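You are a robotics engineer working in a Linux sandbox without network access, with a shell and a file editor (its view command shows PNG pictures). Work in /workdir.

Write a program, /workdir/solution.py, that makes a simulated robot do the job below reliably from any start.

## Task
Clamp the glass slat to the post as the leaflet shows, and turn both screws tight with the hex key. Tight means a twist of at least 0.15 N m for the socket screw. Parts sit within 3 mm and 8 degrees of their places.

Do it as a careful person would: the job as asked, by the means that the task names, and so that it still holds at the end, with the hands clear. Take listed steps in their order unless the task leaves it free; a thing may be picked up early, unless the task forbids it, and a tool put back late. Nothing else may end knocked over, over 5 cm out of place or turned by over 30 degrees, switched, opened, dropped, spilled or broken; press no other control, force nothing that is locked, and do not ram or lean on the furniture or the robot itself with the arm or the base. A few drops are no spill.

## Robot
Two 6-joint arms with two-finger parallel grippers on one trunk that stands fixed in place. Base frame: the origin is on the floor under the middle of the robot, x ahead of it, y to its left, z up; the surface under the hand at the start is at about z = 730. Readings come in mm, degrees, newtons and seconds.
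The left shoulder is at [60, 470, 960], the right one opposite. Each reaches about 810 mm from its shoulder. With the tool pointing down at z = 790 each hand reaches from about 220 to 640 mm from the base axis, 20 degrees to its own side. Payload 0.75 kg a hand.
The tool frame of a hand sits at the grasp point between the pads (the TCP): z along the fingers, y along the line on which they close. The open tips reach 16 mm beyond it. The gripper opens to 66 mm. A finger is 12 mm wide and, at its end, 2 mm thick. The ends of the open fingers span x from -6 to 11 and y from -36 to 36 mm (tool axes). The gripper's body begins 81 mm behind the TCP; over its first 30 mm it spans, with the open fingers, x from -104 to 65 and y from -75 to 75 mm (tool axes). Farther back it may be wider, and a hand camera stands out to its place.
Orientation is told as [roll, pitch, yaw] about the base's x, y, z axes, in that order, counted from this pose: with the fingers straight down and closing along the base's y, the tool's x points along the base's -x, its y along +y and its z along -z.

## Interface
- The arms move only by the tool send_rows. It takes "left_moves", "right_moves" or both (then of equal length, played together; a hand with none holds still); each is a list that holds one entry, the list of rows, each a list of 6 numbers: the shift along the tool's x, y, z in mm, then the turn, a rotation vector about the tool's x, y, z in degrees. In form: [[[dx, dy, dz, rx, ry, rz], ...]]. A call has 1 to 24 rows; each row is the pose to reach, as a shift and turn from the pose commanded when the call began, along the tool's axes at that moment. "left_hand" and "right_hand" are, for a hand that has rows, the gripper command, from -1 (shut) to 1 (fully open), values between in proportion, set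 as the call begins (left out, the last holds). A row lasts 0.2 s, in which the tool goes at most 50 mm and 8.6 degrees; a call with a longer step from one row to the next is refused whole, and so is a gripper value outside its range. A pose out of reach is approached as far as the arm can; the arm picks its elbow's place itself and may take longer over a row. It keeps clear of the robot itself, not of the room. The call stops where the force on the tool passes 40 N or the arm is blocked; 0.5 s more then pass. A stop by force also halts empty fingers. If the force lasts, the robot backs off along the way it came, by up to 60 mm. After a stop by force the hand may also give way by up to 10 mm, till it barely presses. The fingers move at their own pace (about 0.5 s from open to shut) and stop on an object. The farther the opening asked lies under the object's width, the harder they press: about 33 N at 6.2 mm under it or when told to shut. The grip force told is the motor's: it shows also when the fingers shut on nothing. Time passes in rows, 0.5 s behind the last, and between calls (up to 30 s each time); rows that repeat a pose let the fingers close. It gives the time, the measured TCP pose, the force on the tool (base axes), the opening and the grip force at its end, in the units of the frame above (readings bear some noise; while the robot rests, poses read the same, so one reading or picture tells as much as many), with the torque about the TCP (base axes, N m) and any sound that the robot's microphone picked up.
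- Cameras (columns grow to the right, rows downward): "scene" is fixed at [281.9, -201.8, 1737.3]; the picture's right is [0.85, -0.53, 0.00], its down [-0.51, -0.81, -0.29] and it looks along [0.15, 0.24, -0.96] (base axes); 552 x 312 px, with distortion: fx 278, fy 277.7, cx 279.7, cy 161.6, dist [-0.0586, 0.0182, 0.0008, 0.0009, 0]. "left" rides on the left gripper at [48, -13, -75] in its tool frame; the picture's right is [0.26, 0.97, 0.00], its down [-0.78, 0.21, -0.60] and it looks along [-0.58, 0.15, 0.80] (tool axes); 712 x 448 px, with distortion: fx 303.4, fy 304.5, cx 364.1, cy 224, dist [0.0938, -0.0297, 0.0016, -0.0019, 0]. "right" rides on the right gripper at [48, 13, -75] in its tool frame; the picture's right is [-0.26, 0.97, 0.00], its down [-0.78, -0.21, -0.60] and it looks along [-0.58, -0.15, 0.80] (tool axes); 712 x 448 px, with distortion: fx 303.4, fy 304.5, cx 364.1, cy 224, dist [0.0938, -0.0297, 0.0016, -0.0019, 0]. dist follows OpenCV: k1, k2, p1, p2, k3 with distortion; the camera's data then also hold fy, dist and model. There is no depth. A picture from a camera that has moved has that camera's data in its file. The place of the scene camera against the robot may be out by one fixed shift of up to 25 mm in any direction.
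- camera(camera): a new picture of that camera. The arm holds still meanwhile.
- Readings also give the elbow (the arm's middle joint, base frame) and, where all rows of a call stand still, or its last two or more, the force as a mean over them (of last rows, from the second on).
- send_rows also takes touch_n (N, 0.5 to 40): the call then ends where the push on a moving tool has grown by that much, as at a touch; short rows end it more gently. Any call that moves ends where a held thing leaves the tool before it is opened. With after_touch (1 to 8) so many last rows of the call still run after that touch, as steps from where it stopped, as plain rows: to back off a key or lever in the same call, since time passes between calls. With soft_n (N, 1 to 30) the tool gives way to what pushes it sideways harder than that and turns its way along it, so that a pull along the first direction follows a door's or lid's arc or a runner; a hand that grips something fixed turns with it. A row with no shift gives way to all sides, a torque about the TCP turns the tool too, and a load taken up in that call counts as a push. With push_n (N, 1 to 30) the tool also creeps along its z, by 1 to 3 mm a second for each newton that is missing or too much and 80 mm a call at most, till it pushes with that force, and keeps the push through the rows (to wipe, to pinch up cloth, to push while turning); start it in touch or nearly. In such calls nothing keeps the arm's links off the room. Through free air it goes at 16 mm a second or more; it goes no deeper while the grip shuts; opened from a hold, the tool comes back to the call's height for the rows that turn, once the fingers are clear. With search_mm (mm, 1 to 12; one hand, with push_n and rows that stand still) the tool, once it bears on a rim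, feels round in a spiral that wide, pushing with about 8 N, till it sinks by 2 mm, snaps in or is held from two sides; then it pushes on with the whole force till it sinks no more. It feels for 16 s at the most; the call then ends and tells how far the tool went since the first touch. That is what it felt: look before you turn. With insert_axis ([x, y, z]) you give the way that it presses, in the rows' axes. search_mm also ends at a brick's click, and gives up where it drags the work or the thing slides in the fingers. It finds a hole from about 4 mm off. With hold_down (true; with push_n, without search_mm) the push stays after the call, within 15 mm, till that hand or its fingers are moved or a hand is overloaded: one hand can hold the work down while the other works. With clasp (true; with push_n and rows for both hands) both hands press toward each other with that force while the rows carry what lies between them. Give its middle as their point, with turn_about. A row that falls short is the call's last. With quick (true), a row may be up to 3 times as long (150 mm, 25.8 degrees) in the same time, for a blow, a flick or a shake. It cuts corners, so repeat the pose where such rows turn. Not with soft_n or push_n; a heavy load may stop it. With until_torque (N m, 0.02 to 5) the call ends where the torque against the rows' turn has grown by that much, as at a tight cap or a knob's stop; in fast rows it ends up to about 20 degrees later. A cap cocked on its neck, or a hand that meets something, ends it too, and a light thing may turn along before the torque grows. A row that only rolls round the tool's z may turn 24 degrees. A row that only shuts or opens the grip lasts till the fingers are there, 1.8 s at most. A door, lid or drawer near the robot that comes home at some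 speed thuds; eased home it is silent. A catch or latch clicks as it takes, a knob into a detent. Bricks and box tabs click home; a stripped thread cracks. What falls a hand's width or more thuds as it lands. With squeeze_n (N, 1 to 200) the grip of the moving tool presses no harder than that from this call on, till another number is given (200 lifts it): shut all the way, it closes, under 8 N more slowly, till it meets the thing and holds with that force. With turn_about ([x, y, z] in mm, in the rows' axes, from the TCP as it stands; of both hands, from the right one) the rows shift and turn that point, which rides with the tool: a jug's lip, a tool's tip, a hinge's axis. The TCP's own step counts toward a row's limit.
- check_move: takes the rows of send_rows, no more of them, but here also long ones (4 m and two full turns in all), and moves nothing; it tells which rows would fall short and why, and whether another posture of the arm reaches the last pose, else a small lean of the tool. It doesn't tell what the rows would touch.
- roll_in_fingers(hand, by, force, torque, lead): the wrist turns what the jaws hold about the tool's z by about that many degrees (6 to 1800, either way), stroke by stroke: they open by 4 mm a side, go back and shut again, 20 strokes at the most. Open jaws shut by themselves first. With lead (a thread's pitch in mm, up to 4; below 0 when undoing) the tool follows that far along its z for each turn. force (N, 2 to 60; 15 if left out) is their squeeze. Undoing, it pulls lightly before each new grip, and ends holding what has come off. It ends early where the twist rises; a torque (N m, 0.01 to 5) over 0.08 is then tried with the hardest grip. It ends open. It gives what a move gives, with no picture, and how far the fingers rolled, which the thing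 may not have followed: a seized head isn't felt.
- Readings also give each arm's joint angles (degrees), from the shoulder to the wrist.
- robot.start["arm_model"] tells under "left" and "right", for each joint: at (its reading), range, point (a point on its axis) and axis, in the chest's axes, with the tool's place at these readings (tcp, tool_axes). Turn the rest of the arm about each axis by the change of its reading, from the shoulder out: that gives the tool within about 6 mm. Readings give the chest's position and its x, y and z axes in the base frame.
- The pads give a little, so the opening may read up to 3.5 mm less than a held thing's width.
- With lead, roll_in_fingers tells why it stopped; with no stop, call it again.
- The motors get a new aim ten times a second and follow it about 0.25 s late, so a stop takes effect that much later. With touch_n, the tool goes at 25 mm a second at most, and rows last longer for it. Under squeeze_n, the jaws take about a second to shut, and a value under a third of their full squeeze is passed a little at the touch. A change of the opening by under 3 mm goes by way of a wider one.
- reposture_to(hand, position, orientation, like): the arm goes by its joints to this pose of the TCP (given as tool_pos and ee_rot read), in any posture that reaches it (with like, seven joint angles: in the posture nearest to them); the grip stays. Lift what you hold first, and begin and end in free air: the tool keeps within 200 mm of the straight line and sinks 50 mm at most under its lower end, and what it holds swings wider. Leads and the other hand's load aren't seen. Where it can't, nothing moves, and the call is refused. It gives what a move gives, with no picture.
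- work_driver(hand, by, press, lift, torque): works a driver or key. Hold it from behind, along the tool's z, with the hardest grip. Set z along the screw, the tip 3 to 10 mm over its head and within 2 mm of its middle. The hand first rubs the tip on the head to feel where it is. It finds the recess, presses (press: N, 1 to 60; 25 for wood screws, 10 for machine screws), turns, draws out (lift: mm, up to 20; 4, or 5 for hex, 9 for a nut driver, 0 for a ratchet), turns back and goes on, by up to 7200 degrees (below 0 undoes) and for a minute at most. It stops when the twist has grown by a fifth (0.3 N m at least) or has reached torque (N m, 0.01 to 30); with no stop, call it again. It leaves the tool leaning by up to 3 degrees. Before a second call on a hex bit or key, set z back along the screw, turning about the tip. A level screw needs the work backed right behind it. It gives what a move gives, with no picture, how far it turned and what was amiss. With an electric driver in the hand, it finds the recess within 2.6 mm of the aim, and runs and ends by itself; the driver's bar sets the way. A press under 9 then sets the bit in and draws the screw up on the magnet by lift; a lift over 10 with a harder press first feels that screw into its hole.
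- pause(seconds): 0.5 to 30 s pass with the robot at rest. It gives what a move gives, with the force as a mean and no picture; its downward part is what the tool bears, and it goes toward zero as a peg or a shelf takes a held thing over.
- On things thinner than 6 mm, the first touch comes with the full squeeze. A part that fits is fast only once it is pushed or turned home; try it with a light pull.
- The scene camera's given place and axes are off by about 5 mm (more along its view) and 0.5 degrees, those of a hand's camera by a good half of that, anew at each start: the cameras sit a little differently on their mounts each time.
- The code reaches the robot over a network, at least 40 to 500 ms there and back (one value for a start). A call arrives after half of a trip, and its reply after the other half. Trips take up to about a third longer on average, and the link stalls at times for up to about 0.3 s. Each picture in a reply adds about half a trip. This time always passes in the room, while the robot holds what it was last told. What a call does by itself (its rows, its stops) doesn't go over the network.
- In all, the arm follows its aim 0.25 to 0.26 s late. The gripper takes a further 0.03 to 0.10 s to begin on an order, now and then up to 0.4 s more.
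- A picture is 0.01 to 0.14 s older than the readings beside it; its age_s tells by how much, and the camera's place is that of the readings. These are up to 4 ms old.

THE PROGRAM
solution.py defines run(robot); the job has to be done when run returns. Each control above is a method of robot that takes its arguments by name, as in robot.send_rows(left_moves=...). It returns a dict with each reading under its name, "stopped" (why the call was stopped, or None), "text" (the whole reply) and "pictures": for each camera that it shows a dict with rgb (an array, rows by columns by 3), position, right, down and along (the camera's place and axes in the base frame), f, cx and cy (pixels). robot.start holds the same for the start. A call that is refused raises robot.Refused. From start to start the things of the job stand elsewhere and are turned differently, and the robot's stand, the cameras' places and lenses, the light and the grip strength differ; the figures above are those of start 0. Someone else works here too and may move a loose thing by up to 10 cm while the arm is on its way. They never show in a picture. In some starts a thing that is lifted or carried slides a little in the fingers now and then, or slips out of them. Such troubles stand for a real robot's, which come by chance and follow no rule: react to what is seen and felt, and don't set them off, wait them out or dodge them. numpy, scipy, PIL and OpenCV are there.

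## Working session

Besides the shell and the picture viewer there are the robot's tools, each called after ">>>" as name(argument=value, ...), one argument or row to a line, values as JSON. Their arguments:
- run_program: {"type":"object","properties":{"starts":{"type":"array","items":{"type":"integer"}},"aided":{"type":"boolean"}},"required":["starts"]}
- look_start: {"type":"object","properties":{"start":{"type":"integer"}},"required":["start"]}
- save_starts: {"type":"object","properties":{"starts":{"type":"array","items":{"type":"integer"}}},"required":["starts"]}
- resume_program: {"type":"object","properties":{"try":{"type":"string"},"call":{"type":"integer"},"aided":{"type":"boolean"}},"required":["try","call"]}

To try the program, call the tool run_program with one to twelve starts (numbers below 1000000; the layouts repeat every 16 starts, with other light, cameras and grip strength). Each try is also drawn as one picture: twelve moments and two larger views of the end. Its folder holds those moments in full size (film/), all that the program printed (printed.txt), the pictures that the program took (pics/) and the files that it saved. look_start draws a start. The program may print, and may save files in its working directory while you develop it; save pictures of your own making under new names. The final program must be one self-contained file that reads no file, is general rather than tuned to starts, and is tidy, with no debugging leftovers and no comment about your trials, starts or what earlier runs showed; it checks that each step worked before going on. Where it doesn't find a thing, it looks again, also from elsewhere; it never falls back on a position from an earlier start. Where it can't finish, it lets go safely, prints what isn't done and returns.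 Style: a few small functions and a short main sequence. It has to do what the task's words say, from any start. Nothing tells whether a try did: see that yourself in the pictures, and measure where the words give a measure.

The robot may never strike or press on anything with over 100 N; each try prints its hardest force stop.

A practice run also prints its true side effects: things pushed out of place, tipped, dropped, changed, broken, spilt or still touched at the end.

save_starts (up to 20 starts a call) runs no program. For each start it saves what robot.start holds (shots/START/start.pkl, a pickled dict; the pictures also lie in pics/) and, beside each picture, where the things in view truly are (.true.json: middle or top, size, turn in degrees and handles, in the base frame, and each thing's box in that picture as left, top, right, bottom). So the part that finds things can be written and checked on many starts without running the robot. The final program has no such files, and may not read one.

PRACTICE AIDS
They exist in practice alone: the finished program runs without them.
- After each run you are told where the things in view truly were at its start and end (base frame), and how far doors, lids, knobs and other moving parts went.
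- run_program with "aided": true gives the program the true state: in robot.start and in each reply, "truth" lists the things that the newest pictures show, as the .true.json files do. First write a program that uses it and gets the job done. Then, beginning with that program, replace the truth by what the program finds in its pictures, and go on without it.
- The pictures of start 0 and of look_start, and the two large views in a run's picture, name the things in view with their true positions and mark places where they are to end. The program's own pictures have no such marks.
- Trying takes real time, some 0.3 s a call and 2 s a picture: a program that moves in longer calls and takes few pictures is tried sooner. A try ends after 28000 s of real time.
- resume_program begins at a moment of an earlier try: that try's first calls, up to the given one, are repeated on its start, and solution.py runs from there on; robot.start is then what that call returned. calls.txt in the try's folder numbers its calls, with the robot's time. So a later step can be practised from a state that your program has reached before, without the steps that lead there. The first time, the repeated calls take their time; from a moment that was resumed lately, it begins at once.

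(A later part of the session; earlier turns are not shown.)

```bash
cd /workdir; cat src/f_things.py; cat tmp/dev.py tmp/steps.py
```

```text
from e_bench import *

# ---------------------------------------------------------------- the things on the bench, and finding them


class Thing:
    """haunts: where to look first, from the jig. grips: (point for the fingertips, hand's yaw, width), in the thing's
    frame. period: the turn after which it looks the same (0: round). level: its height over the board as laid out.
    sure: the share of its edges that proves it. weight: in N."""

    def __init__(self, name, shape, colour, haunts=(), grips=(), period=360, level=0.0, sure=0.55, weight=0.0, rest=pose()):
        self.name, self.shape, self.colour, self.haunts, self.grips = name, shape, colour, haunts, grips
        self.period, self.level, self.sure, self.weight, self.rest = period, level, sure, weight, rest
        self.place = self.origin = None
        self.tips = shape is COVER                          # it may lie askew
        self.rocks = {KEY: 0.07, COVER: 4}.get(shape, 1)    # how well the hand's camera tells its tilt in the hand
        self.rise = 2.5 if shape in (PAD, COVER) else 0.12  # the same for its height

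    def turned(self, T):
        """The poses in which the thing is just as it is at T."""
        return [T @ flat(0, 0, 0, yaw) for yaw in range(0, 360, self.period or 15)]

    def rests(self, level):
        step = int(np.clip(500 / self.shape.radius, 4, 12))
        return [flat(0, 0, level, yaw) @ self.rest for yaw in range(0, self.period or 1, step)]

    def doubt(self, shift, askew=False):
        """The spread of its pose, where it lies and is known to within shift."""
        rise, tilt = (4, 8) if askew else (self.rise, 0.05)
        return spread(shift, shift, rise, tilt, tilt, min(6, 100 * shift / self.shape.radius))


ACROSS = (90, 270)


def around(point, width, yaws=(0, 180)):
    return [(np.array(point, float), yaw, width) for yaw in yaws]


class Bench:
    def __init__(self, robot):
        self.robot, self.arms = robot, [Arm(robot, "left"), Arm(robot, "right")]
        self.left, self.right = self.arms
        self.left.other, self.right.other = self.right, self.left
        self.gauge = None
        self.home = self.board = None                       # the jig's pose at the start, and the same riding on the board
        self.surveyed = False
        right = [(-170, -190), (-170, -330), (-170, -40), (-110, -260), (-230, -260), (-190, -110), (-60, -350)]
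        left = [(70, 270), (50, 380), (-110, 380), (110, 330), (-40, 300), (120, 220), (-190, 390)]
        self.jig = Thing("jig", JIG, is_reddish, [(0, 0)], sure=0.5)
        self.rack = Thing("rack", RACK, is_wood, [(-196, -266)],
                          [grip for y in range(-50, 51, 25) for grip in around((0, y, 2.5), 28, ACROSS)], 180)
        self.ridges = [Thing("ridge", RIDGE, is_wood, [(x, 315)], around((0, 0, 0), 36) + around((0, 0, 0), 8, ACROSS), 180)
                       for x in (-67, 21)]
        self.stand = Thing("key's stand", STAND, is_wood, [(-10, -250)], period=90, sure=0.45)
        self.key = Thing("key", KEY, is_yellow, [(-10, -250)], around((0, -TIP[0], 87), 18, [90]), 180, sure=0.45, weight=0.5)
        self.post = Thing("post", POST, is_grey, [(-165, -10), (-165, -70), (-165, 50)], around((0, 0, 14), 40, ACROSS), weight=8)
        self.glass = Thing("glass", GLASS, is_green, [(-125, 215)], around((0, 0, -1), 58, ACROSS), 360, 12, 0.5, 2.4)
        self.pins = [Thing("pin", PIN, is_yellow, right, around((0, 0, 12), 8, [0]), 0, sure=0.68) for _ in CLAMPS]
        self.screws = [Thing("screw", SCREW, is_dark, right, around((0, 0, 24.5), 13, [0]), 0, sure=0.65) for _ in CLAMPS]
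        self.pads = [Thing("pad", PAD, is_dark, [(-160, 315)], around((0, 0, 1.8), 40, [0]), 180, 8, 0.7) for _ in CLAMPS]
        self.covers = [Thing("cover", COVER, is_grey, left, around((-8, 0, 7), 44) + around((-16.5, 0, 7), 57, ACROSS),
                             sure=0.5, weight=1, rest=pose((0, 0, 1.7), turn(Y, -7.4))) for _ in CLAMPS]
        self.things = [self.jig, self.rack, *self.ridges, self.stand, self.key, self.post, self.glass,
                       *self.pins, *self.screws, *self.pads, *self.covers]

    def besides(self, *things):
        return [other for other in self.things if other.place is not None and other not in things]

    def shift(self, motion, *but):
        """Note that the board has moved so, with all that is on it."""
        for thing in self.besides(*but):
            if self.ground(carry(thing.place, thing.shape.middle)) == BOARD:
                thing.place = motion @ thing.place
        self.board = motion @ self.board

    def ground(self, point):
        """The height of what lies under the point: the board, the table or the floor."""
        (x, y, _), (ahead, aside, _) = (carry(inv(frame), point) for frame in (self.board, self.home))
        return BOARD if -270 < x < 130 and abs(y) < 430 else TABLE if ahead > -270 and aside < 610 else 0

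    def vacant(self, thing, T):
        """Whether the thing could be at T, for all that is known of the others."""
        middle = carry(T, thing.shape.middle)
        for other in self.besides(thing, *self.ridges):
            if other in (self.jig, self.post):
                if other.shape.holds(other.place, middle - 1.5 * Z):
                    return False
            elif other.shape is thing.shape or max(T[2, 3], other.place[2, 3]) < BOARD + 15:
                if other.shape.gap(other.place, middle[None]) < 0 and {other, thing} != {self.key, self.stand}:
                    return False
        return True

    def screens(self, thing):
        """What may hide the thing."""
        return [(other.shape, other.place) for other in self.besides(thing)]

    def crowd(self, *things):
        """Points on all known things but these."""
        return np.vstack([carry(other.place, other.shape.points) for other in self.besides(*things)])

    # ------------------------------------------------------------ moving clear of things

    def clearance(self, tool, opening, points, load=None, gap=0):
        """How far the hand, and a load (shape, pose in the hand), stay from the points and from the board."""
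        x, y, z = carry(inv(tool), points).T
        back, y = TIP[2] - z, abs(y)
        parts = [(-back, back - 100, -1.2 - 0.36 * back - x, x - 8.5 - 0.2 * back, y - opening / 2 - 2.3 - 0.42 * back, gap / 2 - y),
                 (96 - back, back - 200, -104 - x, x - 65, y - 75), (68 - back, back - 130, 20 - x, x - 76, y - 38)]
        corners = [(-104, 75, -81), (-104, -75, -81), (65, 75, -81), (65, -75, -81), (76, 38, -53), (76, -38, -53)]
        least = min(min(np.max(part, 0).min() for part in parts), carry(tool, corners)[:, 2].min() - BOARD)
        if load:
            shape, held = load
            inside = abs(carry(inv(tool @ held), points) - shape.middle) - (shape.high - shape.low) / 2
            least = min(least, inside.max(1).min())
        return least

    def travel(self, arm, goal, opening=None):
        """Go to goal, with the other hand out of the way."""
        if not arm.other.cargo:
            self.park(arm.other)
        self.hop(arm, goal, opening)

    def park(self, arm):
        if np.linalg.norm(arm.miss(parking(arm))[:3]) > 60:
            self.hop(arm, parking(arm))

    def hop(self, arm, goal, opening=None):
        """Go up, across at a height that clears everything, and down to goal."""
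        start, thing, points = arm.tool, arm.cargo, self.crowd(arm.cargo)
        first, last = arm.q, arm.solve(goal)
        hang = carry(start, TIP)[2] - carry(thing.place, thing.shape.points)[:, 2].min() if thing else 0
        for level in np.arange(BOARD + 50 + hang, 1000, 15):
            a, b = (moved(T, (0, 0, max(0, level - carry(T, TIP)[2]))) for T in (start, goal))
            way = [pose(a[:3, 3] + share * (b - a)[:3, 3], arm.place(first + share * (last - first))[:3, :3])
                   for share in np.linspace(0, 1, 20)]
            if min(self.clearance(T, 66, points, thing and (thing.shape, arm.held)) for T in way) > (26 if thing else 18):
                break
        pace = 28 - 2 * arm.load[2] if thing else 45
        if a[2, 3] > start[2, 3] + 3:
            arm.move(a, pace=pace / 2)
        arm.move(b, b, goal, pace=pace, opening=opening)

    # ------------------------------------------------------------ looking

    def behold(self, point, distance, number=0, arms=None):
        """A view of the point from the arm that is nearer; each number gives another side."""
        points = self.crowd()
        for arm in sorted(arms or self.arms, key=lambda arm: np.linalg.norm(point - arm.shoulder)):
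            bearing = np.degrees(np.arctan2(*(point - arm.shoulder)[1::-1]))
            for back in range(0, 200, 25):
                stand = vantage(arm, point, distance + back, bearing * 0.6 + (0, 40, -40, 80, -80)[number % 5], 8)
                if stand is not None and self.clearance(stand, 66, points) > 20:
                    self.travel(arm, stand, opening=66)
                    return arm.look()
        return None

    def judge(self, view, thing, guess, doubt, start=None, reaches=(8, 6, 4, 3, 2, 2)):
        """The thing's pose near guess, and how well the view bears it out."""
        T, share = view.fit(thing.shape, guess, doubt, self.screens(thing), reaches, start)
        skin = carry(T, thing.shape.skin)
        skin = view.project(skin[view.open_to(skin, self.screens(thing))])
        skin = skin[view.shows(skin)]
        coloured = len(skin) == 0 or view.sample(np.float32(view.tint(thing.colour)), skin).mean() > 0.3
        return T, share * coloured

    def locate(self, view, thing, guess, shift):
        """The same for a thing that lies as at guess but for about shift, tried from many starts."""
        doubt = thing.doubt(shift)
        starts = [moved(guess, offset) for offset in square(1.5 * shift + 1.5, 1.5 + thing.shape.radius / 50 + shift / 3)]
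        starts.append(view.sweep(thing.shape, guess, self.screens(thing), 6 * shift))
        ray = unit(carry(guess, thing.shape.middle) - view.camera[:3, 3])
        starts += [moved(starts[-1], depth * ray) for depth in (-9, -4.5, 4.5, 9) if thing.rise > 1]
        fits = [view.fit(thing.shape, guess, doubt, self.screens(thing), (5, 3, 2), start) for start in starts]
        start = max(fits, key=lambda fit: fit[1] - 0.01 * np.sum((fit[0] - guess)[:2, 3] ** 2) / shift ** 2)[0]
        return self.judge(view, thing, guess, doubt, start, (4, 3, 2, 2))

    def recognise(self, view, thing, middle, reach, levels):
        """The best pose for the thing that the view offers near middle, and its merit."""
        best, reaches = (None, 0.0), (9, 7, 5, 4, 3, 2, 2)[2 * (thing.shape.radius < 60):]
        for level in levels:
            tried = []
            for guess in view.scan(thing.shape, thing.rests(level), middle, reach, view.tint(thing.colour)):
                if min(level, BOARD) != self.ground(carry(guess, thing.shape.middle)) or not self.vacant(thing, guess) or any(
                        np.linalg.norm(carry(guess, thing.shape.skin) - carry(T, thing.shape.skin), axis=1).max() < 9 for T in tried):
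                    continue
                tried.append(guess)
                for askew in (False, True)[:1 + thing.tips]:
                    T, merit = self.judge(view, thing, guess, thing.doubt(6, askew), reaches=reaches)
                    shown = len(view.edges_of(thing.shape, T)[0]) / max(1, len(view.edges_of(thing.shape, T, through=True)[0]))
                    merit -= 0.08 * askew + 0.02 * max(0, abs(T[2, 3] - guess[2, 3]) - 4)
                    best = max(best, (T, merit * min(1, shown / 0.65)), key=lambda one: one[1])
                if len(tried) == 12:
                    break
        return best

    def search(self, thing, spots, levels):
        """Look for the thing at the spots in turn, and from nearer by where it seems to be; tell whether it is found."""
        last = thing.place
        for number, spot in enumerate(spots):
            side = sum(np.allclose(spot, earlier) for earlier in spots[:number])
            view = self.behold(spot, 240 + thing.shape.radius * 0.6, side)
            T, merit = self.recognise(view, thing, spot, 150, levels) if view else (None, 0)
            dbg("find", thing.name, number, merit, None if T is None else T[:3, 3]); view and snap(view, [] if T is None else [(thing.shape, T)])  #DBG
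            if merit > thing.sure - 0.12:
                thing.place, spot = T, carry(T, thing.shape.middle)
                view = self.behold(spot, 150 + thing.shape.radius, number + 1)
                T, merit = self.recognise(view, thing, T[:3, 3], 0 if thing.period == 0 else 60, levels) if view else (None, 0)
                dbg("  close", merit, None if T is None else (T[:3, 3], round(yaw_of(T)), round(tilt_of(T)))); view and snap(view, [] if T is None else [(thing.shape, T)])  #DBG
                thing.place = T if merit > thing.sure else last
                if merit > thing.sure:
                    return True
        return False

    def haunts(self, thing):
        return [carry(self.board, (x, y, 15)) for x, y in thing.haunts] * 2

    def find(self, thing):
        """Look for the thing: where it was last, where it belongs, and then all over the board and beyond its edge."""
        levels, spots = {BOARD + thing.level}, self.haunts(thing)
        if self.surveyed:
            levels |= {TABLE, BOARD, BOARD + 18}
            spots[:0] = [carry(self.home, (150, y, 0)) for y in (270, 370) * 2 if thing.place is None]
        if thing.place is not None:
            middle = carry(thing.place, thing.shape.middle)
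            if self.refit(self.behold(middle, 150 + thing.shape.radius, 1), thing, 3, max(0.4, thing.sure - 0.22)):
                return
            levels |= {level for level in (BOARD + 28, BOARD + 42, BOARD + 58) if self.post.shape.gap(self.post.place, middle[None]) < 30}
            spots[:0] = [np.r_[middle[:2], BOARD + 15]] * 2
        spots += [carry(self.board, (x, y, 15)) for x in (-190, 0, 170) for y in (0, -170, 170, -340, 340)]
        if not self.search(thing, spots, levels):
            raise Trouble(f"the {thing.name} is not to be found")

    def refit(self, view, thing, shift, least=0.37):
        """Update the pose of a thing that should be within about shift of its place; tell whether it is."""
        if view is None:
            return False
        T, merit = self.locate(view, thing, thing.place, shift)
        dbg("refit", thing.name, merit, twist(thing.place, T)[[0, 1, 2, 5]]); snap(view, [(thing.shape, T, self.screens(thing))])  #DBG
        if merit > least:
            thing.place = T
        return merit > least
import sys,pickle,glob,json
sys.path.insert(0,'/workdir/src')
from b_vision import *
np.set_printoptions(suppress=True,precision=2,linewidth=200)
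def draw(v,items,scale=1,crop=None,gamma=0.7):
    im=(255*(v.rgb/255.)**gamma).astype(np.uint8)
    x0,y0=0,0
    if crop: x0,y0=crop[:2]; im=im[crop[1]:crop[3],crop[0]:crop[2]]
    im=cv2.resize(im,None,fx=scale,fy=scale,interpolation=cv2.INTER_CUBIC)
    cols=[(0,255,0),(0,255,255),(255,0,255),(255,255,0),(0,128,255)]
    for j,it in enumerate(items):
        _,px,n,w=v.edges_of(*it)
        for p in px: cv2.circle(im,tuple(np.int32(((p-[x0,y0]+.5)*scale-.5)*16)),10 if scale<3 else 16,cols[j%5],-1,cv2.LINE_AA,4)
    return im
def save(ims,cols=2,name='/workdir/tmp/a.png'):
    h=max(i.shape[0] for i in ims); w=max(i.shape[1] for i in ims)
    W=np.zeros((h*((len(ims)+cols-1)//cols),w*cols,3),np.uint8)
    for k,i in enumerate(ims): W[k//cols*h:k//cols*h+i.shape[0],k%cols*w:k%cols*w+i.shape[1]]=i
    cv2.imwrite(name,W[...,::-1])
def toolpose(st,s): return pose(st[s+'_tool_pos'],Rotation.from_euler('xyz',st[s+'_ee_rot'],degrees=True).as_matrix()@np.diag([-1.,1,-1]))
def logpics(path):
    log=pickle.load(open(path,'rb')); out=[]
    if isinstance(log[0],dict): return [(L['side'],L['state'],L['pic'],L['truth']) for L in log]
    st=log[0][2]
    for n,k,o,note in log:
        if n=='camera': out.append((k['camera'],st,o['pictures'][k['camera']],o.get('truth')))
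        elif 'left_tool_pos' in o: st=o
    return out
MOUNT={s:pose((48,sg*13,-75),Rotation.from_euler('ZXZ',[-90+sg*14.84,36.62,180],degrees=True).as_matrix()) for s,sg in (('left',-1),('right',1))}
def finger_shape(w):
    S=Shape()
    for sg in (-1,1):
        y=sg*w/2
        S.line((8.5,y,15.2),(-1.2,y,15.2),X,X,count=8,weight=2)
        S.line((-1.2,y,15.2),(-19.2,y+sg*4.96,-35),X,X,count=25)
        S.line((8.5,y+sg*2.3,15.2),(16.1,y+sg*18.1,-22),X,X,count=25)
    return S
def mount(st,side):
    v=View(st['pictures'][side],MOUNT[side]); S=finger_shape(st[side+'_width'])
    T,q=v.fit(S,np.eye(4),spread(3,3,3,.3,.3,.3),start=v.sweep(S,np.eye(4),reach=26))
    return inv(T)@MOUNT[side]
def handview(p,st,side,M):
    v=View(p,M); w=st[side+'_width']
    for sg in (-1,1):
        for part in ([(8.5,0,15.2),(8.5,2.3,15.2),(-1.2,0,15.2),(-1.2,2.3,15.2),(-19.2,5,-35),(-27,7,-57),(20,25,-40),(20,7,-40),(10,8,-57)],
                     [(22,6,-42),(22,27,-42),(25,6,-50),(25,27,-50),(25,6,-58),(25,27,-58),(20,6,-64),(20,27,-64),(20,7,-38),(20,27,-38),(0,8,-60)]):
            c=carry(inv(M),(np.array(part)+[0,w/2,0])*[1,sg,1]); r=c[:,:2]/c[:,2:]
            px=r*(1+np.minimum((r**2).sum(1,keepdims=True),1)*0.07)*v.focal+v.centre
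            cv2.fillConvexPoly(v.free,cv2.convexHull(np.int32(px.round())),0)
    v.free=cv2.erode(v.free,np.ones((7,7),np.uint8))
    v.camera=toolpose(st,side)@M
    return v
def topview(v,T,z,xr,yr,res):
    xs=np.arange(xr[1],xr[0],-res); ys=np.arange(yr[1],yr[0],-res)
    G=np.stack(np.broadcast_arrays(xs[:,None],ys[None],z),-1)
    return v.sample(v.rgb,v.project(carry(T,G))).astype(np.uint8)
def runviews(run,start):
    path=glob.glob(f'/workdir/runs/{run:03d}_start{start}/log.pkl')[0]
    st0=pickle.load(open(f'/workdir/shots/{start}/start.pkl','rb')); M={s:mount(st0,s) for s in ('left','right')}
    out=[]
    for side,st,p,tr in logpics(path):
        v=handview(p,st,side,M[side]); v.side=side; v.st=st; v.M=M[side]; v.truth=tr; out.append(v)
    return out
def calib(build,th,items,reaches=(5,4,3,2,2,2),sig=3.0,verbose=True):
    """items: list of [view,guess,spread,T,others]; th: dict name->value (names starting with _ are fixed)"""
    names=[k for k in th if k[0]!='_']; th={k:v+1.37e-2*(k[0]!='_') for k,v in th.items()}; th0=dict(th)
    for reach in reaches:
        S=build(th); Sd=[build({**th,k:th[k]+1e-4}) for k in names]
        H=np.eye(len(names))/sig**2; g=np.array([th0[k]-th[k] for k in names])/sig**2; rs=[]
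        for it in items:
            v,G,C,T,oth=it
            T,q=v.fit(S,G,C,oth,reaches=(reach,reach),start=T); it[3]=T
            P,px,n,w=v.edges_of(S,T,oth); keep=v.kept
            if len(P)<10: continue
            o,s=v.match(px,n,reach); A=v.slopes(P,n,T[:3,3]); eye=carry(inv(T),v.camera[:3,3])
            B=np.stack([((v.project(carry(T,D.outline(eye)[0][keep]))-px)*n).sum(1)/1e-4 for D in Sd],1)
            W=w*s/(1+(o/(0.35*reach))**2)**2; pr=np.linalg.inv(C+1e-6*np.eye(6))
            AA=np.linalg.inv(A.T@(W[:,None]*A)+pr); AB=A.T@(W[:,None]*B)
            H+=B.T@(W[:,None]*B)-AB.T@AA@AB; g+=B.T@(W*o)-AB.T@AA@(A.T@(W*o)+pr@twist(T,G)); rs.append(abs(o[s>0.5]))
        d=np.linalg.solve(H,g)
        for k,x in zip(names,d): th[k]+=x
    if verbose: print({k:round(float(v),2) for k,v in th.items()},'median',np.median(np.concatenate(rs)).round(3),'sd',np.sqrt(np.diag(np.linalg.inv(H))))
    return th
import sys,time,glob,traceback; sys.path[:0]=['/workdir/tmp','/workdir/src']
from i_job import *
from logrobot import Log
NAMES='found slid post pin1 pins pad1 pads glass cover1 covers screw1 screws tight home'.split()
def refresh(b):
    """give a pickled bench the current definitions of its things"""
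    import f_things
    keep=f_things.Arm
    arms=iter(b.arms); f_things.Arm=lambda *a:next(arms)
    new=Bench(b.robot); f_things.Arm=keep
    olds=b.things
    for old,t in zip(b.things,new.things): t.place=old.place; t.origin=getattr(old,'origin',None)
    new.board=b.board; new.home=b.home; new.surveyed=True
    for k,v in b.__dict__.items(): new.__dict__.setdefault(k,v)
    b.__dict__=new.__dict__
    for a in b.arms:
        if not hasattr(a,'cargo'): a.cargo,a.held,a.span=None,None,0; a.load=a.load*Z
        if a.cargo: a.cargo=b.things[olds.index(a.cargo)]
def go(robot,state=None,until=None,steps=steps):
    try:
        if state:
            path=glob.glob('/workdir/runs/'+state+'.pkl')[0]; n,done=path[:-4].split('_')[-2:]
            robot=Log(robot,int(n)); b=robot.load(path); refresh(b); first=NAMES.index(done)+1
        else: robot=Log(robot); b=Bench(robot); first=0
        for name,(what,f,*args) in list(zip(NAMES,steps(b)))[first:]:
            f(b,*args); mark(name,b)
            if name==until: break
    except Exception: dbg('CRASH',' '.join(l.strip().split('/')[-1].replace('", line','') for l in traceback.format_exc().split('\n') if 'File' in l)[-250:],traceback.format_exc().split('\n')[-2])
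    dbg('cpu',time.process_time())
```

```bash
cd /workdir; cat src/g_handle.py src/h_board.py
```

```text
from f_things import *

# ---------------------------------------------------------------- picking up and putting down


def raised(T, height):
    return moved(T, (0, 0, height))


def ease(bench, arm, tool, width, more, points):
    """A cost for this pose of the hand: infinite where it is out of reach or runs into something."""
    strain = arm.strain(tool)
    room = bench.clearance(tool, min(66, width + more), points, gap=width) if strain < 0 else 0
    return np.inf if room < 1.5 else 0.5 * max(0, strain + 25) + 3 * max(0, 10 - room) + 0.03 * abs(arm.solve(tool)[5])


def plan(bench, arm, thing, goals, leans=(0, 8, -8, 16, -16, 24, -24)):
    """The best (tool pose that takes the thing, the one of the goals to set it at, width of the grip), or None."""
    points, options = bench.crowd(thing), []
    for point, yaw, width in thing.grips:
        for lean in leans:
            grip = hand_at(point + (0, 0, 4 * abs(np.sin(np.radians(lean)))), yaw, lean)
            first, last = (min(((ease(bench, arm, T @ grip, width, more, points), T) for T in places), key=lambda one: one[0])
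                           for places, more in ((thing.turned(thing.place), 18), (goals, 6)))
            options.append((first[0] + last[0] + abs(lean) + width, first[1], grip, last[1], width))
    best = min(options, key=lambda one: one[0])
    return best[1:] if best[0] < np.inf else None


def home_in(arm, goal, across=1.2, along=1.5, spot=TIP, tries=5, degrees=1.5):
    """Correct until the tool's spot is that near its goal."""
    for attempt in range(tries + 3):
        miss = arm.miss(goal, spot)
        worst = max(np.hypot(*miss[:2]) / across, abs(miss[2]) / along, np.linalg.norm(miss[3:]) / degrees)
        if worst < 1 or attempt >= tries and np.hypot(*miss[:2]) < 2 * across:
            return
        arm.shift(0.85 * arm.correction(goal, spot, np.array([across, across, along, *[degrees] * 3]) / 3), 3)


def reach_for(bench, arm, thing, grip, width):
    """Bring the open fingers down around the thing, following it by sight."""
    opening = min(66, width + 18)
    tall = carry(thing.place, thing.shape.points)[:, 2].max() - carry(thing.place @ grip, TIP)[2]
    bench.travel(arm, raised(thing.place @ grip, tall + 40), opening=opening)
    for shift, height in ((3, tall + 8), (1.2, 1)):
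        if not bench.refit(arm.look(), thing, shift, max(0.33, thing.sure - 0.2)):
            raise Mishap(f"the {thing.name} is not where it was")
        if height == 1:
            home_in(arm, raised(thing.place @ grip, tall + 5), min(2.5, (opening - width) / 6), 3)
        arm.move(raised(thing.place @ grip, height), pace=8 if height > 1 else 4)
    home_in(arm, thing.place @ grip, *((0.8, 1.3, TIP, 7, 0.7) if thing.shape is KEY else (1.5, 1.3)))
    dbg("reach", thing.name, arm.miss(thing.place @ grip))  #DBG


def close_on(arm, thing, width):
    arm.grip(0, squeeze_n=12)
    arm.grip(0, squeeze_n=200)
    dbg("  width", arm.width, width)  #DBG
    if not width - 4.5 < arm.width < width + 2.5:
        raise Mishap(f"the {thing.name} is not in the hand")
    arm.hold(thing, thing.place)
    arm.span = arm.width


def sight_held(arm, view, shift, shifts, slides, slack=0.0):
    """Fit the held thing from starts that far along the fingers' width, and slid that far out of them."""
    thing, tips = arm.cargo, arm.tool @ pose(TIP)
    free, fits = thing.rise > 1, []
    doubt = shift, 0.3, max(thing.rise, slack), 0.4 * min(1, thing.rocks), max(0.7, 2 * slack / (1 + free)) * thing.rocks, 0.6
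    for slid in slides:
        guess = raised(thing.place, -slid)
        starts = [tips @ pose((x, 0, z), turn(Y, pitch)) @ inv(tips) @ guess for x in shifts
                  for z in (0, -3.5, 3.5)[:1 + 2 * free] for pitch in (0, -6, 6)[:1 + 2 * thing.tips]]
        fits.append(view.best_fit(thing.shape, guess, swing(guess, tips, *doubt), starts, (), (12, 8, 6, 4, 3, 2, 2)[not free:]))
    return max(fits, key=lambda fit: fit[1])


def take(bench, arm, thing, grip, width, rise=25, leeway=2.5):
    """Pick the thing up, gripping it anew where it sits farther than leeway from its place in the hand."""
    reach_for(bench, arm, thing, grip, width)
    thing.origin = thing.place
    for attempt in range(3):
        close_on(arm, thing, width)
        arm.held[1, 3] = inv(grip)[1, 3]
        thing.place, view = arm.tool @ arm.held, arm.look()
        T, merit = sight_held(arm, view, 1.2, (0, -1.5, 1.5, -3, 3), [0])
        dbg("  gripped", merit, twist(arm.held, inv(arm.tool) @ T), (inv(arm.tool) @ T - inv(grip))[:3, 3]); snap(view, [(thing.shape, T)])  #DBG
        arm.hold(thing, T)
        if attempt == 2 or abs((arm.held - inv(grip))[0, 3]) < leeway:
            break
        arm.cargo = None
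        arm.grip(min(66, width + 12))
        home_in(arm, thing.place @ grip, 0.6 * leeway, 1.3)
    arm.load, goal = thing.weight * Z, raised(arm.tool, rise)
    for _ in range(3):
        arm.move(goal, pace=6)
        dbg("  lift", arm.miss(goal))  #DBG
        if arm.miss(goal)[2] < 10:
            return
    raise Mishap(f"the {thing.name} does not come up")


def check_hold(bench, arm, view, shift=0.3):
    """See how the thing sits in the hand now: much as before, unless it has plainly slid or turned."""
    thing = arm.cargo
    if arm.width < arm.span - 3:
        raise Mishap(f"the {thing.name} has left the hand")
    T, merit = sight_held(arm, view, shift, [0], range(0, 25, 8 if thing.rise > 1 else 4), 2)
    fits = [sight_held(arm, view, shift, (0, -2, 2)[:1 + 2 * (thing.rise > 1)], [0]), (T, merit - 0.08)]
    T, merit = max(fits, key=lambda fit: fit[1])
    dbg("hold", thing.name, fits[0][1], merit, arm.width, twist(arm.held, inv(arm.tool) @ T)); snap(view, [(thing.shape, T), (POST, bench.post.place, bench.screens(bench.post))], "h")  #DBG
    if merit > 0.3:
        arm.hold(thing, T)


def let_go(bench, arm, rise=45):
    """Take the strain off the arm, open the fingers as far as there is room and draw them off upward."""
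    points, arm.cargo, arm.load = bench.crowd(arm.cargo), None, 0 * Z
    arm.send([arm.q] * 2)
    arm.slacken()
    openings = [min(66, arm.width + more) for more in (26, 18, 12)]
    arm.grip(next((opening for opening in openings if bench.clearance(arm.tool, opening, points, gap=arm.width) > 1), min(66, arm.width + 8)))
    dbg("  open", arm.width, arm.force, arm.tool[:3, 3])  #DBG
    goal = raised(arm.tool, rise)
    arm.move(goal, pace=5)
    dbg("  off", arm.miss(goal))  #DBG


def bear_down(arm, degrees):
    """Lower the hand by the shoulder alone, which presses without sliding."""
    arm.shift(degrees * SHOULDER, 4)


def wiggle(arm, tool, spot, radius, rock=0.0):
    """With the wrist, spiral the held spot out and in again round its goal, rocking it a little about the vertical."""
    steer = np.linalg.pinv(arm.slopes(arm.q, carry(arm.tool, spot))[[0, 1, 5], 3:])
    angles = np.arange(1, 23) * np.pi / 4
    sweep = np.c_[np.cos(angles), np.sin(angles), 0.3 * np.sin(1.6 * angles)] * abs(np.sin(angles / 5.5))[:, None] ** 0.7
    centre = arm.miss(tool, spot)[[0, 1, 5]].clip(-3, 3)
    arm.send([arm.aim + np.r_[0, 0, 0, steer @ (centre + radius * one)] + ROLL * rock * np.sin(angle * 4 / 11)
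              for one, angle in zip(sweep, angles)])
    arm.heading[3:] = 0


def feel_in(arm, tool, spot, mouth, rock=0.0):
    """From just over a mouth that high above the tool's goal, press lightly and wiggle; give how deep the thing went."""
    hover = raised(tool, mouth + 2)
    drift = arm.slopes(arm.q, carry(tool, spot))[:3, 1]
    hover = moved(hover, drift * (1, 1, 0) * 2 / drift[2])
    arm.move(hover, pace=3)
    home_in(arm, hover, 0.9, 1.5, spot, 3, 0.8)
    dbg("  hover", arm.miss(hover, spot))  #DBG
    bear_down(arm, 1.0 + 0.13 * arm.load[2] + 0.12 * -arm.miss(hover, spot)[2])
    for radius in (2.2, 3.2, 4.4, 0):
        dbg("  feel", radius, arm.miss(raised(tool, mouth), spot), arm.force)  #DBG
        depth = arm.miss(raised(tool, mouth), spot)[2]
        if depth > 0.6 * min(mouth, 8) or not radius:
            return depth
        wiggle(arm, tool, spot, radius, rock)
        if depth > 1.2:
            bear_down(arm, 0.3)


def push_home(arm, tool, spot):
    """Follow the thing down to its seat; give the height that is left."""
    for _ in range(4):
        left = -arm.miss(tool, spot)[2]
        arm.send(arm.route(raised(tool, max(0, left - 8)), pace=2))
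        bear_down(arm, 0.6)
        dbg("  home", arm.miss(tool, spot), arm.force)  #DBG
        if -arm.miss(tool, spot)[2] < 0.8 or left + arm.miss(tool, spot)[2] < 0.5:
            break
    return -arm.miss(tool, spot)[2]


def present(bench, arm, base, where, height, aside=0.0, doubt=0.3):
    """Bring the held thing that high over its place (where, in the base's frame), looking at both on the way;
    give the tool's pose that will set it there."""
    def tool(height):
        return base.place @ flat(aside, 0, height) @ where @ inv(arm.held)

    bench.travel(arm, tool(height + 22))
    for last in (False, True):
        view = arm.look()
        check_hold(bench, arm, view, doubt)
        bench.refit(view, base, 1)
        if not last:
            arm.move(tool(height), pace=6)
    return base.place @ where @ inv(arm.held)


def seat(bench, arm, base, where, mouth):
    """Bring the held thing to its place on the base, in through a mouth that high."""
    thing = arm.cargo
    for attempt in range(4):
        tool = present(bench, arm, base, where, *((24, -5) if thing.shape is COVER else (mouth + 10, 0)), 1.5 if attempt else 0.3)
        spot = arm.held[:3, 3]
        if thing.shape is COVER:                            # down beside the post's tube first
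            arm.move(moved(tool, base.place[:3, :3] @ (-5, 0, 10)), pace=4)
        depth = feel_in(arm, tool, spot, mouth)
        if depth > min(2.5, mouth / 2) and push_home(arm, tool, spot) < np.clip(0.4 * mouth, 2, 5):
            return
        if thing.period == 0 and depth <= 2.5:
            arm.hold(thing, raised(thing.place, depth))
        arm.move(raised(arm.tool, mouth + 10 + arm.miss(tool)[2]), pace=4)
    raise Mishap(f"the {thing.name} does not go in")


def set_down(bench, arm, goal):
    """Stand the held thing at goal, on something flat, and let go."""
    bench.travel(arm, raised(goal @ inv(arm.held), 30))
    check_hold(bench, arm, arm.look(), 1.5)
    tool, spot = goal @ inv(arm.held), arm.held[:3, 3]
    arm.move(raised(tool, 3), pace=4)
    home_in(arm, raised(tool, 3), 2, 1.5, spot, 4)
    push_home(arm, tool, spot)
    let_go(bench, arm)


def put_back(bench, arm):
    """Return the held thing to where it was taken from."""
    if arm.cargo is bench.key:
        bench.stand.place = flat(*bench.key.origin[:3, 3], yaw_of(bench.stand.place))
        seat(bench, arm, bench.stand, inv(bench.stand.place) @ bench.key.origin, 45)
        let_go(bench, arm, 70)
    else:
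        set_down(bench, arm, arm.cargo.origin)


def empty_hands(bench):
    """Put back what a hand still carries, and draw the hands off the work."""
    for arm in bench.arms:
        for attempt in range(4):
            try:
                if arm.cargo and arm.cargo.origin is not None and arm.width > arm.span - 3 and attempt < 3:
                    put_back(bench, arm)
                elif arm.cargo or carry(arm.tool, TIP)[2] < BOARD + 120:
                    let_go(bench, arm, 60)
                break
            except Mishap:
                dbg("MISHAP in recovery")  #DBG
                continue


def persist(bench, thing, step, *args):
    """Do a step with a thing; after a mishap, let go, find the thing again and start over."""
    for attempt in range(6):
        try:
            if attempt or thing.place is None:
                bench.find(thing)
            return step(bench, thing, *args)
        except Mishap as mishap:
            dbg("MISHAP", mishap)  #DBG
            reason = mishap
            empty_hands(bench)
    raise Trouble(str(reason))


def relocate(bench, thing, motion=pose()):
    """Set the thing down on a free part of the board that will be handy for the left hand after the motion."""
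    spots = [carry(bench.board, (x, y, thing.shape.low[2])) for x in range(-230, 91, 20) for y in range(-370, 381, 20)
             if not (x < 30 and 150 < y < 365)]
    spots = [spot for spot in spots if 330 < np.linalg.norm((carry(motion, spot) - bench.left.shoulder)[:2]) < 550 and all(
        other.shape.gap(other.place, spot[None]) > thing.shape.radius + 22 for other in bench.besides(thing))]
    for arm in bench.arms:
        near = sorted(spots, key=lambda spot: np.linalg.norm(spot - thing.place[:3, 3]) + np.linalg.norm(spot - arm.shoulder))
        goals = [flat(*spot, yaw) @ flat(*-thing.shape.middle[:2], 0) @ thing.rest for spot in near[:9:2] for yaw in range(-90, 91, 30)]
        way = goals and plan(bench, arm, thing, goals, range(-48, 49, 4))
        if way:
            thing.place, grip, goal, width = way
            take(bench, arm, thing, grip, width)
            return set_down(bench, arm, goal)
    raise Trouble(f"no grip serves to move the {thing.name}")
from g_handle import *

# ---------------------------------------------------------------- sliding the board


def station(bench):
    """The jig's pose, with the least slide of the board, at which the left hand reaches all from straight above."""
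    for y in range(250, 420, 5):
        goal = flat(502, y, BOARD)
        if bench.left.strain(hand_at(carry(goal @ inv(bench.board), bench.stand.place[:3, 3]) + (0, 0, 138), 0)) < -12:
            return goal
    raise Trouble("there is no place for the board within reach")


def board_hold(bench, arm, holds, motion):
    """The handiest (fixed part of the board, grip, width) by which to make the motion, or None."""
    options = [(np.inf, None)]
    for hold in holds:
        points = bench.crowd(hold)
        for point, yaw, width in hold.grips:
            for lean in (0, 10, 20):
                grip = hand_at(point, yaw, lean)
                if arm.strain(motion @ hold.place @ grip) < -5:
                    options.append((ease(bench, arm, hold.place @ grip, width, 18, points) + lean - width / 2, (hold, grip, width)))
    return min(options, key=lambda one: one[0])[1]


def shortfalls(arms, goals):
    """The level shifts of both hands, at the distance that the board keeps them, that best meet their goals."""
    misses = np.array([arm.miss(goal)[:3] for arm, goal in zip(arms, goals)]) * (1, 1, 0)
    apart = unit((goals[0] - goals[1])[:3, 3] * (1, 1, 0))
    return misses - np.outer((misses - misses.mean(0)) @ apart, apart)


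def haul(arms, ends):
    """Pull both hands, which hold the board, to their ends, too gently to tip the screws that stand on it."""
    way = unit(shortfalls(arms, ends).sum(0))
    arms[0].load, arms[1].load = 10 * way - 3 * Z, 13 * way
    for stretch in (30, 60, *[105] * 9):
        misses = shortfalls(arms, ends)
        rest = misses.mean(0) @ way
        dbg("slide", *misses, [arm.load for arm in arms], [arm.width for arm in arms], [arm.force for arm in arms])  #DBG
        if rest < 2 or any(arm.width < arm.span - 3 for arm in arms):
            return
        share = min(stretch, rest - 20) / rest if rest > 40 else 1
        goals = [moved(end, share * miss - arm.miss(end)[:3] * (1, 1, 0)) for arm, end, miss in zip(arms, ends, misses)]
        try:
            drive({arm: arm.route(goal, pace=5) for arm, goal in zip(arms, goals)}, pace=6)
        except Mishap:
            continue
        excess = (0.6 * arms[0].force - 0.4 * arms[1].force) @ way * way       # of the left hand, on its low ridge
        for arm, miss, press in zip(arms, shortfalls(arms, goals), (5, 2)):
            arm.load = arm.load + 0.6 * miss + 0.7 * arm.sign * excess + 0.6 * (arm.force[2] - press) * Z


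def legs(bench, motion):
    """The motion in stages: a short one gets a run-up, and the board first draws back from under a cover on its edge."""
    start, end = bench.jig.place[:3, 3], (motion @ bench.jig.place)[:3, 3]
    if np.linalg.norm(end - start) < 30:
        return [flat(0, 40 * np.sign(150 - end[1]), 0) @ motion, motion]
    if end[0] < start[0] - 30 and any(cover.place is None or carry(inv(bench.board) @ cover.place, cover.shape.middle)[0] > 122
                                      for cover in bench.covers):
        return [flat(end[0] - start[0], 0, 0), motion]
    return [motion]


def between_hands(bench):
    """A level frame midway between the fingertips of both hands."""
    left, right = (carry(arm.tool, TIP) for arm in bench.arms)
    return flat(*(left + right)[:2] / 2, 0, np.degrees(np.arctan2(*(left - right)[1::-1])))


def drag_board(bench, motion):
    """Take hold of the board with both hands and move it so."""
    for arm, holds in zip(bench.arms, (bench.ridges, [bench.rack])):
        way = board_hold(bench, arm, holds, motion)
        if way is None:
            raise Trouble(f"the {arm.side} hand finds no hold on the board")
        reach_for(bench, arm, *way)
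        arm.anchor()
        bear_down(arm, 0.5 * (arm is bench.left))
        close_on(arm, way[0], way[2])
    before, places = between_hands(bench), [arm.cargo.place for arm in bench.arms]
    for ends in [[leg @ arm.tool for arm in bench.arms] for leg in legs(bench, motion)]:
        haul(bench.arms, ends)
    motion = between_hands(bench) @ inv(before)
    bench.shift(motion)
    for arm, place in zip(bench.arms, places):
        arm.hold(arm.cargo, motion @ place)


def slide_board(bench, goal, leeway):
    """Slide the board, with all that is on it, until the jig is within leeway of goal."""
    for _ in range(3):
        try:
            drag_board(bench, goal @ inv(bench.jig.place))
        except Mishap:
            dbg("MISHAP in the slide")  #DBG
            pass
        empty_hands(bench)
        reckoned = bench.jig.place
        for number in (0, 1):
            if not bench.refit(bench.behold(bench.jig.place[:3, 3], 280, number), bench.jig, 4):
                bench.find(bench.jig)
        bench.shift(bench.jig.place @ inv(reckoned), bench.jig)
        dbg("slid", twist(bench.jig.place, goal))  #DBG
        if np.linalg.norm(twist(bench.jig.place, goal) * (1, 1, 0, 0, 0, 2)) < leeway:
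            return
    if np.linalg.norm(twist(bench.jig.place, goal)[:2]) > 20:
        raise Trouble("the board does not slide")


def bring_near(bench):
    """Clear a hold on the board of covers, and slide the board before the left arm."""
    goal = station(bench)
    motion = goal @ inv(bench.jig.place)
    for cover in sorted(set(bench.covers) & set(bench.besides()), key=lambda cover: np.linalg.norm((cover.place - bench.ridges[0].place)[:3, 3])):
        if not board_hold(bench, bench.left, bench.ridges, motion):
            persist(bench, cover, relocate, motion)
    slide_board(bench, goal, 14)
    bench.gauge.jigs.append(bench.jig.place)
    bench.gauge.look_round(bench.left, Gauge.NEAR)
    dbg("regauged", twist(bench.jig.place, bench.gauge.jigs[-1]), twist(bench.home, bench.gauge.jigs[0]), bench.left.error)  #DBG
    bench.shift(bench.gauge.jigs[-1] @ inv(bench.jig.place))
    bench.home = bench.gauge.jigs[0]


def slide_home(bench):
    slide_board(bench, bench.home, 4)
    for arm in bench.arms:
        bench.park(arm)
```

```bash
cd /workdir; cat src/i_job.py; cat tmp/dry.py; cat tmp/st.py
```

```text
from h_board import *

# ---------------------------------------------------------------- the steps of the leaflet

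STROKE = 152                                                # degrees either way that the last joint is turned
TIGHT = 0.3                                                 # N m as read: well over what the task asks


def survey(bench):
    """Gauge the arms by the jig, and find all the things, the tall ones first."""
    bench.gauge = calibrate(bench.robot, bench.arms)
    bench.home = bench.board = bench.jig.place = bench.gauge.jigs[0]
    for ridge in bench.ridges:
        ridge.place = bench.board @ flat(*ridge.haunts[0], 0)
    for thing in (bench.stand, bench.key, bench.rack, bench.post, *bench.pins, *bench.screws, bench.glass, *bench.pads):
        bench.find(thing)
    for cover in bench.covers:                              # one that hangs over the edge is found once the board is gone
        bench.search(cover, bench.haunts(cover), [BOARD])
    bench.surveyed = True


def sits_at(thing, goal):
    """Whether the thing is at goal, or at a pose that is the same for it."""
    misses = [carry(T, thing.shape.skin) - carry(goal, thing.shape.skin) for T in thing.turned(thing.place)]
    return any(np.hypot(*miss[:, :2].T).max() < 6 and abs(miss[:, 2].mean()) < 2.5 for miss in misses)


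def screw_hole(bench, screw, height):
    """The place that high in the hole for this screw, in the post's frame."""
    return flat(-33, 62 * np.sign(carry(inv(bench.post.place), screw.place[:3, 3])[1]), height)


def find_thread(bench, arm):
    """Wiggle the held screw, and its cover with it, until its end sinks into the mouth of the thread."""
    spot = arm.held[:3, 3]
    tool = moved(arm.tool, (bench.post.place @ screw_hole(bench, arm.cargo, 20) - arm.cargo.place)[:3, 3])
    for radius in (1.6, 2.4, 3.2):
        bear_down(arm, 0.3)
        wiggle(arm, tool, spot, radius)
        dbg("  thread", arm.miss(tool, spot)[:3], arm.force)  #DBG
        if arm.miss(tool, spot)[2] > 1.5:
            return


def confirm(bench, arm, thing, base, where):
    """Look, from up to three sides, whether the thing has stayed at its place on the base."""
    for number in range(3):
        view = bench.behold(thing.place[:3, 3], 150 + thing.shape.radius, number, [arm]) if number else arm.look()
        bench.refit(view, base, 1.5)
        thing.place = base.place @ where
        if bench.refit(view, thing, 1.5, 0.33) and sits_at(thing, base.place @ where):
            dbg("fitted", thing.name, twist(base.place @ where, thing.place))  #DBG
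            return
    raise Mishap(f"the {thing.name} is not at its place")


def fit_part(bench, thing, base, where, mouth):
    """Take the thing and seat it on the base, in through a mouth that high."""
    arm = bench.left
    if sits_at(thing, base.place @ where):
        return
    way = plan(bench, arm, thing, thing.turned(base.place @ where))
    if way is None:
        relocate(bench, thing)
        raise Mishap(f"no grip serves to fit the {thing.name}")
    thing.place, grip, goal, width = way
    where = inv(base.place) @ goal
    take(bench, arm, thing, grip, width)
    seat(bench, arm, base, where, mouth)
    if thing.shape is COVER:
        home_in(arm, base.place @ where @ inv(arm.held), 0.7, 3, arm.held[:3, 3], 4, 1)
    if thing.shape is SCREW:
        find_thread(bench, arm)
        base, where = bench.post, screw_hole(bench, thing, 18.7)
    let_go(bench, arm)
    confirm(bench, arm, thing, base, where)


def wound_back(bench, arm, where, held, angle):
    """The place on the post turned so that, with the held pose there, the arm's last joint is at -angle."""
    return where @ flat(0, 0, 0, angle + arm.solve(bench.post.place @ where @ inv(held))[5])


def run_down(bench, screw, stir):
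    """Spin the screw most of the way down with a light grip; with stir, wiggle it first."""
    arm, spot = bench.left, TIP * (0.25, 0, 1)
    grip = hand_at((0, 0, 0), 0, spot=spot)
    where = wound_back(bench, arm, screw_hole(bench, screw, 43), inv(grip), STROKE) @ grip
    bench.travel(arm, raised(bench.post.place @ where, 35), opening=26)
    bench.refit(arm.look(), bench.post, 1)
    tool = bench.post.place @ where
    for stroke in range(4):
        if abs(arm.miss(tool, spot)[2]) > 5:
            arm.move(raised(tool, 14), pace=8)
            home_in(arm, raised(tool, 14), 1.5, 2, spot)
            arm.move(tool, pace=3)
        home_in(arm, tool, 1, 1.3, spot, 5, 3)
        arm.grip(0, squeeze_n=5)
        if stroke == 0 and arm.width < 8:
            raise Mishap("the screw is not in its hole")
        try:
            if stir and stroke < 2:
                wiggle(arm, tool, spot, 2.5)
            arm.roll(STROKE)
            dbg("  rolled", arm.miss(tool, spot)[:3], arm.width, arm.torque)  #DBG
            arm.grip(26)
        except Mishap:                                      # the fingers have slid off the head
            arm.move(raised(arm.tool, 16), pace=4, opening=26)
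        if stroke < 3:
            arm.roll(-STROKE)
    screw.place = bench.post.place @ screw_hole(bench, screw, 16.3)
    arm.move(raised(arm.tool, 40), pace=5)


def fit_screw(bench, screw, cover, stir=False):
    if not sits_at(screw, bench.post.place @ screw_hole(bench, screw, 16.3)):
        fit_part(bench, screw, cover, pose(), 20)
    run_down(bench, screw, stir)


def turn_home(arm):
    """Turn the key on as far as the hand can, and by small steps once it bites; tell whether the screw is tight."""
    try:
        arm.roll(STROKE, 8, until_torque=0.12)
        return False
    except Mishap as stop:
        if "torque" not in str(stop):
            raise
    bear_down(arm, 0.6)
    while arm.q[5] < STROKE + 8:
        arm.roll(arm.aim[5] + 3.5, 2)
        dbg("  t", arm.q[5], arm.aim[5] - arm.q[5], arm.torque, arm.width)  #DBG
        if arm.torque > TIGHT or arm.aim[5] - arm.q[5] > 6:
            tight = arm.torque > TIGHT
            arm.roll(arm.q[5] - 1)
            return tight
    return False


def turn_screw(bench, arm, screw):
    """Set the held key in the screw and turn it, stroke by stroke; tell whether it has come tight."""
    for attempt in range(8):
        if attempt % 3 == 0:
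            where = wound_back(bench, arm, screw_hole(bench, screw, 42.5), arm.held, STROKE - 28)
            tool, spot = present(bench, arm, bench.post, where, 15), arm.held[:3, 3]
        tight = False
        if feel_in(arm, tool, spot, 5.5, 28) > 1.5:
            bear_down(arm, 0.4)
            tight = turn_home(arm)
        arm.move(raised(arm.tool, 16), pace=4)
        if tight:
            return True
        arm.roll(28 - STROKE)
    return False


def tighten(bench, key, loose):
    """Turn the loose screws with the key, strike those off that come tight, and put it back."""
    arm = bench.left
    if not loose and sits_at(key, key.origin):
        return
    way = plan(bench, arm, key, [bench.screws[0].place @ flat(0, 0, 34, yaw) for yaw in range(0, 360, 15)], [0])
    if way is None:
        raise Trouble("no grip serves to take the key")
    key.place, grip, _, width = way
    take(bench, arm, key, grip, width, 60, 1.8)
    for screw in list(loose):
        if turn_screw(bench, arm, screw):
            loose.remove(screw)
    put_back(bench, arm)
    confirm(bench, arm, key, bench.stand, inv(bench.stand.place) @ key.origin)


def tighten_all(bench):
    """Turn both screws tight; one that will not take is started anew by hand."""
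    loose = list(bench.screws)
    for attempt in range(3):
        for screw in loose * (attempt > 0):
            persist(bench, screw, fit_screw, bench.covers[bench.screws.index(screw)], True)
        persist(bench, bench.key, tighten, loose)
        if not loose:
            return
    raise Trouble("a screw does not come tight")


def steps(bench):
    """The job as a list of (what, function, its further arguments)."""
    def fit(what, things, base, x, ys, z, mouth):
        return [(what, persist, thing, fit_part, base, flat(x, y, z), mouth) for thing, y in zip(things, ys)]

    return [("find the parts", survey),
            ("bring the board within reach", bring_near),
            *fit("set the post in the jig", [bench.post], bench.jig, 45, [0], 18, 11),
            *fit("put in a pin", bench.pins, bench.post, -62, CLAMPS, 2.5, 7.5),
            *fit("lay a pad", bench.pads, bench.post, -62, CLAMPS, 10, 17.5),
            *fit("lay the glass", [bench.glass], bench.post, -76.5, [0], 16, 11.5),
            *fit("lay a cover", bench.covers, bench.post, -33, CLAMPS, 20, 3.5),
            *[("put in a screw", persist, screw, fit_screw, cover) for screw, cover in zip(bench.screws, bench.covers)],
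            ("turn the screws tight and put the key back", tighten_all),
            ("slide the board back", slide_home)]


def run(robot):
    bench = Bench(robot)
    todo = steps(bench)
    try:
        while todo:
            _, step, *arguments = todo[0]
            step(bench, *arguments)
            todo.pop(0)
    except (Trouble, robot.Refused) as trouble:
        print(f"Stopped: {trouble}. Not done: {'; '.join(what for what, *_ in todo)}.")
        if bench.board is not None:
            empty_hands(bench)
import sys,pickle,time; sys.path[:0]=['/workdir/tmp','/workdir/src']
from layouts import truth
from i_job import *
import g_handle,h_board,i_job
np.set_printoptions(suppress=True,precision=0,linewidth=200)
class R: pass
def make(s):
    r=R(); r.start=pickle.load(open(f'/workdir/shots/{s}/start.pkl','rb')); b=Bench(r); T=truth(s)
    by=lambda n:[t for t in T if n in t['name']]
    j=by('jig')[0]; b.home=b.board=b.jig.place=flat(*j['centre'][:2],BOARD,j['yaw']+90)
    for t in (*b.ridges,b.rack,b.stand): t.place=b.board@flat(*t.haunts[0],0)
    k=by('hex key')[0]; b.key.place=flat(*k['centre'][:2],BOARD,k['yaw']+90)
    p=by('clamp post')[0]; b.post.place=flat(*p['centre'][:2],BOARD,p['yaw']+90)@flat(29,0,0)
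    g=by('glass')[0]; b.glass.place=flat(*g['centre'][:2],BOARD+12,g['yaw']+90)
    for th,t in zip(b.pins,by('pin')): th.place=flat(*t['centre'][:2],BOARD)
    for th,t in zip(b.screws,by('screw')): th.place=flat(*t['centre'][:2],BOARD)
    for th,t in zip(b.pads,by('rubber pad')): th.place=flat(*t['centre'][:2],BOARD+8,t['yaw']+90)
    for th,t in zip(b.covers,by('cover')): th.place=flat(*t['centre'][:2],t['centre'][2]-9,t['yaw']+90)@flat(16.5,0,0)@th.rest
    return b
def lean(grip): return round(tilt_of(grip@pose((0,0,0),DOWN)))
if __name__=='__main__':
  def take(b,arm,th,grip,w,*a): out.append(f'take({arm.side[0]},{th.name},{th.place[:2,3]},lean {lean(grip)} w{w})'); arm.cargo=th
  def set_down(b,arm,goal): out.append(f'->{goal[:2,3]}'); arm.cargo.place=goal; arm.cargo=None
  g_handle.take=take; g_handle.set_down=set_down
  def slide_board(b,goal,l):
    m=goal@inv(b.jig.place)
    for arm,holds in zip(b.arms,(b.ridges,[b.rack])):
        w=board_hold(b,arm,holds,m); out.append(f'{arm.side[0]}:{w and lean(w[1])}')
    b.shift(m); out.append(f'jig{goal[:2,3]}')
  h_board.slide_board=slide_board
  for s in map(int,sys.argv[1:]):
    b=make(s); out=[]; t0=time.time()
    if any(t.place is None for t in b.things): print(s,'missing',[t.name for t in b.things if t.place is None]); continue
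    try:
        bring_near(b)
        for c in b.covers:
            if b.ground(c.place[:3,3])==TABLE and b.ground(carry(c.place,c.shape.middle))==TABLE: c.place[2,3]=TABLE+1.7
        for what,f,th,*a in steps(b)[2:12]:
            _,base,where,mouth=a
            way=plan(b,b.left,th,th.turned(base.place@where))
            if way is None: relocate(b,th); way=plan(b,b.left,th,th.turned(base.place@where))
            if way is None: out.append('NONE:'+th.name+str(th.place[:2,3])); th.place=base.place@where
            else:
                if lean(way[1]): out.append(f'{th.name}:{lean(way[1])}')
                th.place=way[2]
        way=plan(b,b.left,b.key,[b.screws[0].place@flat(0,0,34,y) for y in range(0,360,15)],[0]); out.append('key' if way else 'NOKEY')
        slide_board(b,b.home,5)
    except Trouble as e: out.append('TROUBLE '+str(e))
    print(s,*out,round(time.time()-t0,1),flush=True)
import sys,re,glob
# st.py RUN [starts]: one line per part
run=int(sys.argv[1]); 
for d in sorted(glob.glob('/workdir/runs/%03d_start*'%run),key=lambda d:int(d.split('start')[1])):
    if sys.argv[2:] and d.split('start')[1] not in sys.argv[2:]: continue
    out=[];cur=''; last={}
    for l in open(d+'/dbg.txt'):
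        w=l.replace('[',' ').replace(']',' ').split()
        if len(w)<2: continue
        k=w[1]
        if k=='gripped': cur+='g%d'%(100*float(w[2]))
        elif k=='hold': h='%d'%(100*max(float(w[3]),float(w[4])))+('!' if float(w[4])>float(w[3]) else ''); cur+=' h'+h
        elif k=='refit':
            last[w[2]]=float(w[3])
            if cur.endswith(tuple('0123456789!')) and cur.split()[-1].startswith('h'): cur+='/%d'%(100*float(w[3]))
        elif k=='feel': cur+='f' if cur.endswith('f') else ' f'
        elif k=='home': cur=re.sub(r' =\S+$','',cur)+' =%.1f'%-float(w[4])
        elif k=='thread': cur+=' t%.1f'%float(w[4])
        elif k=='rolled': cur+='r'
        elif k=='gauge': cur+=' G%.0f'%float(w[2])
        elif k=='t': cur=re.sub(r' T\S+$','',cur)+' T%.2f'%float(w[4])
        elif k=='fitted': cur+=' ok%d(%.0f,%.0f,%.0f)'%(100*last[w[2]],*map(float,w[3:6]))
        elif k in('MISHAP','CRASH'): cur+=' <%s %s>'%(w[0],' '.join(w[2:])[-45:])
        elif k=='MARK': out.append(f'{w[2]}@{w[0]}:{cur}'); cur=''
    print('##',d.split('start')[1],' | '.join(out+[cur]))
```

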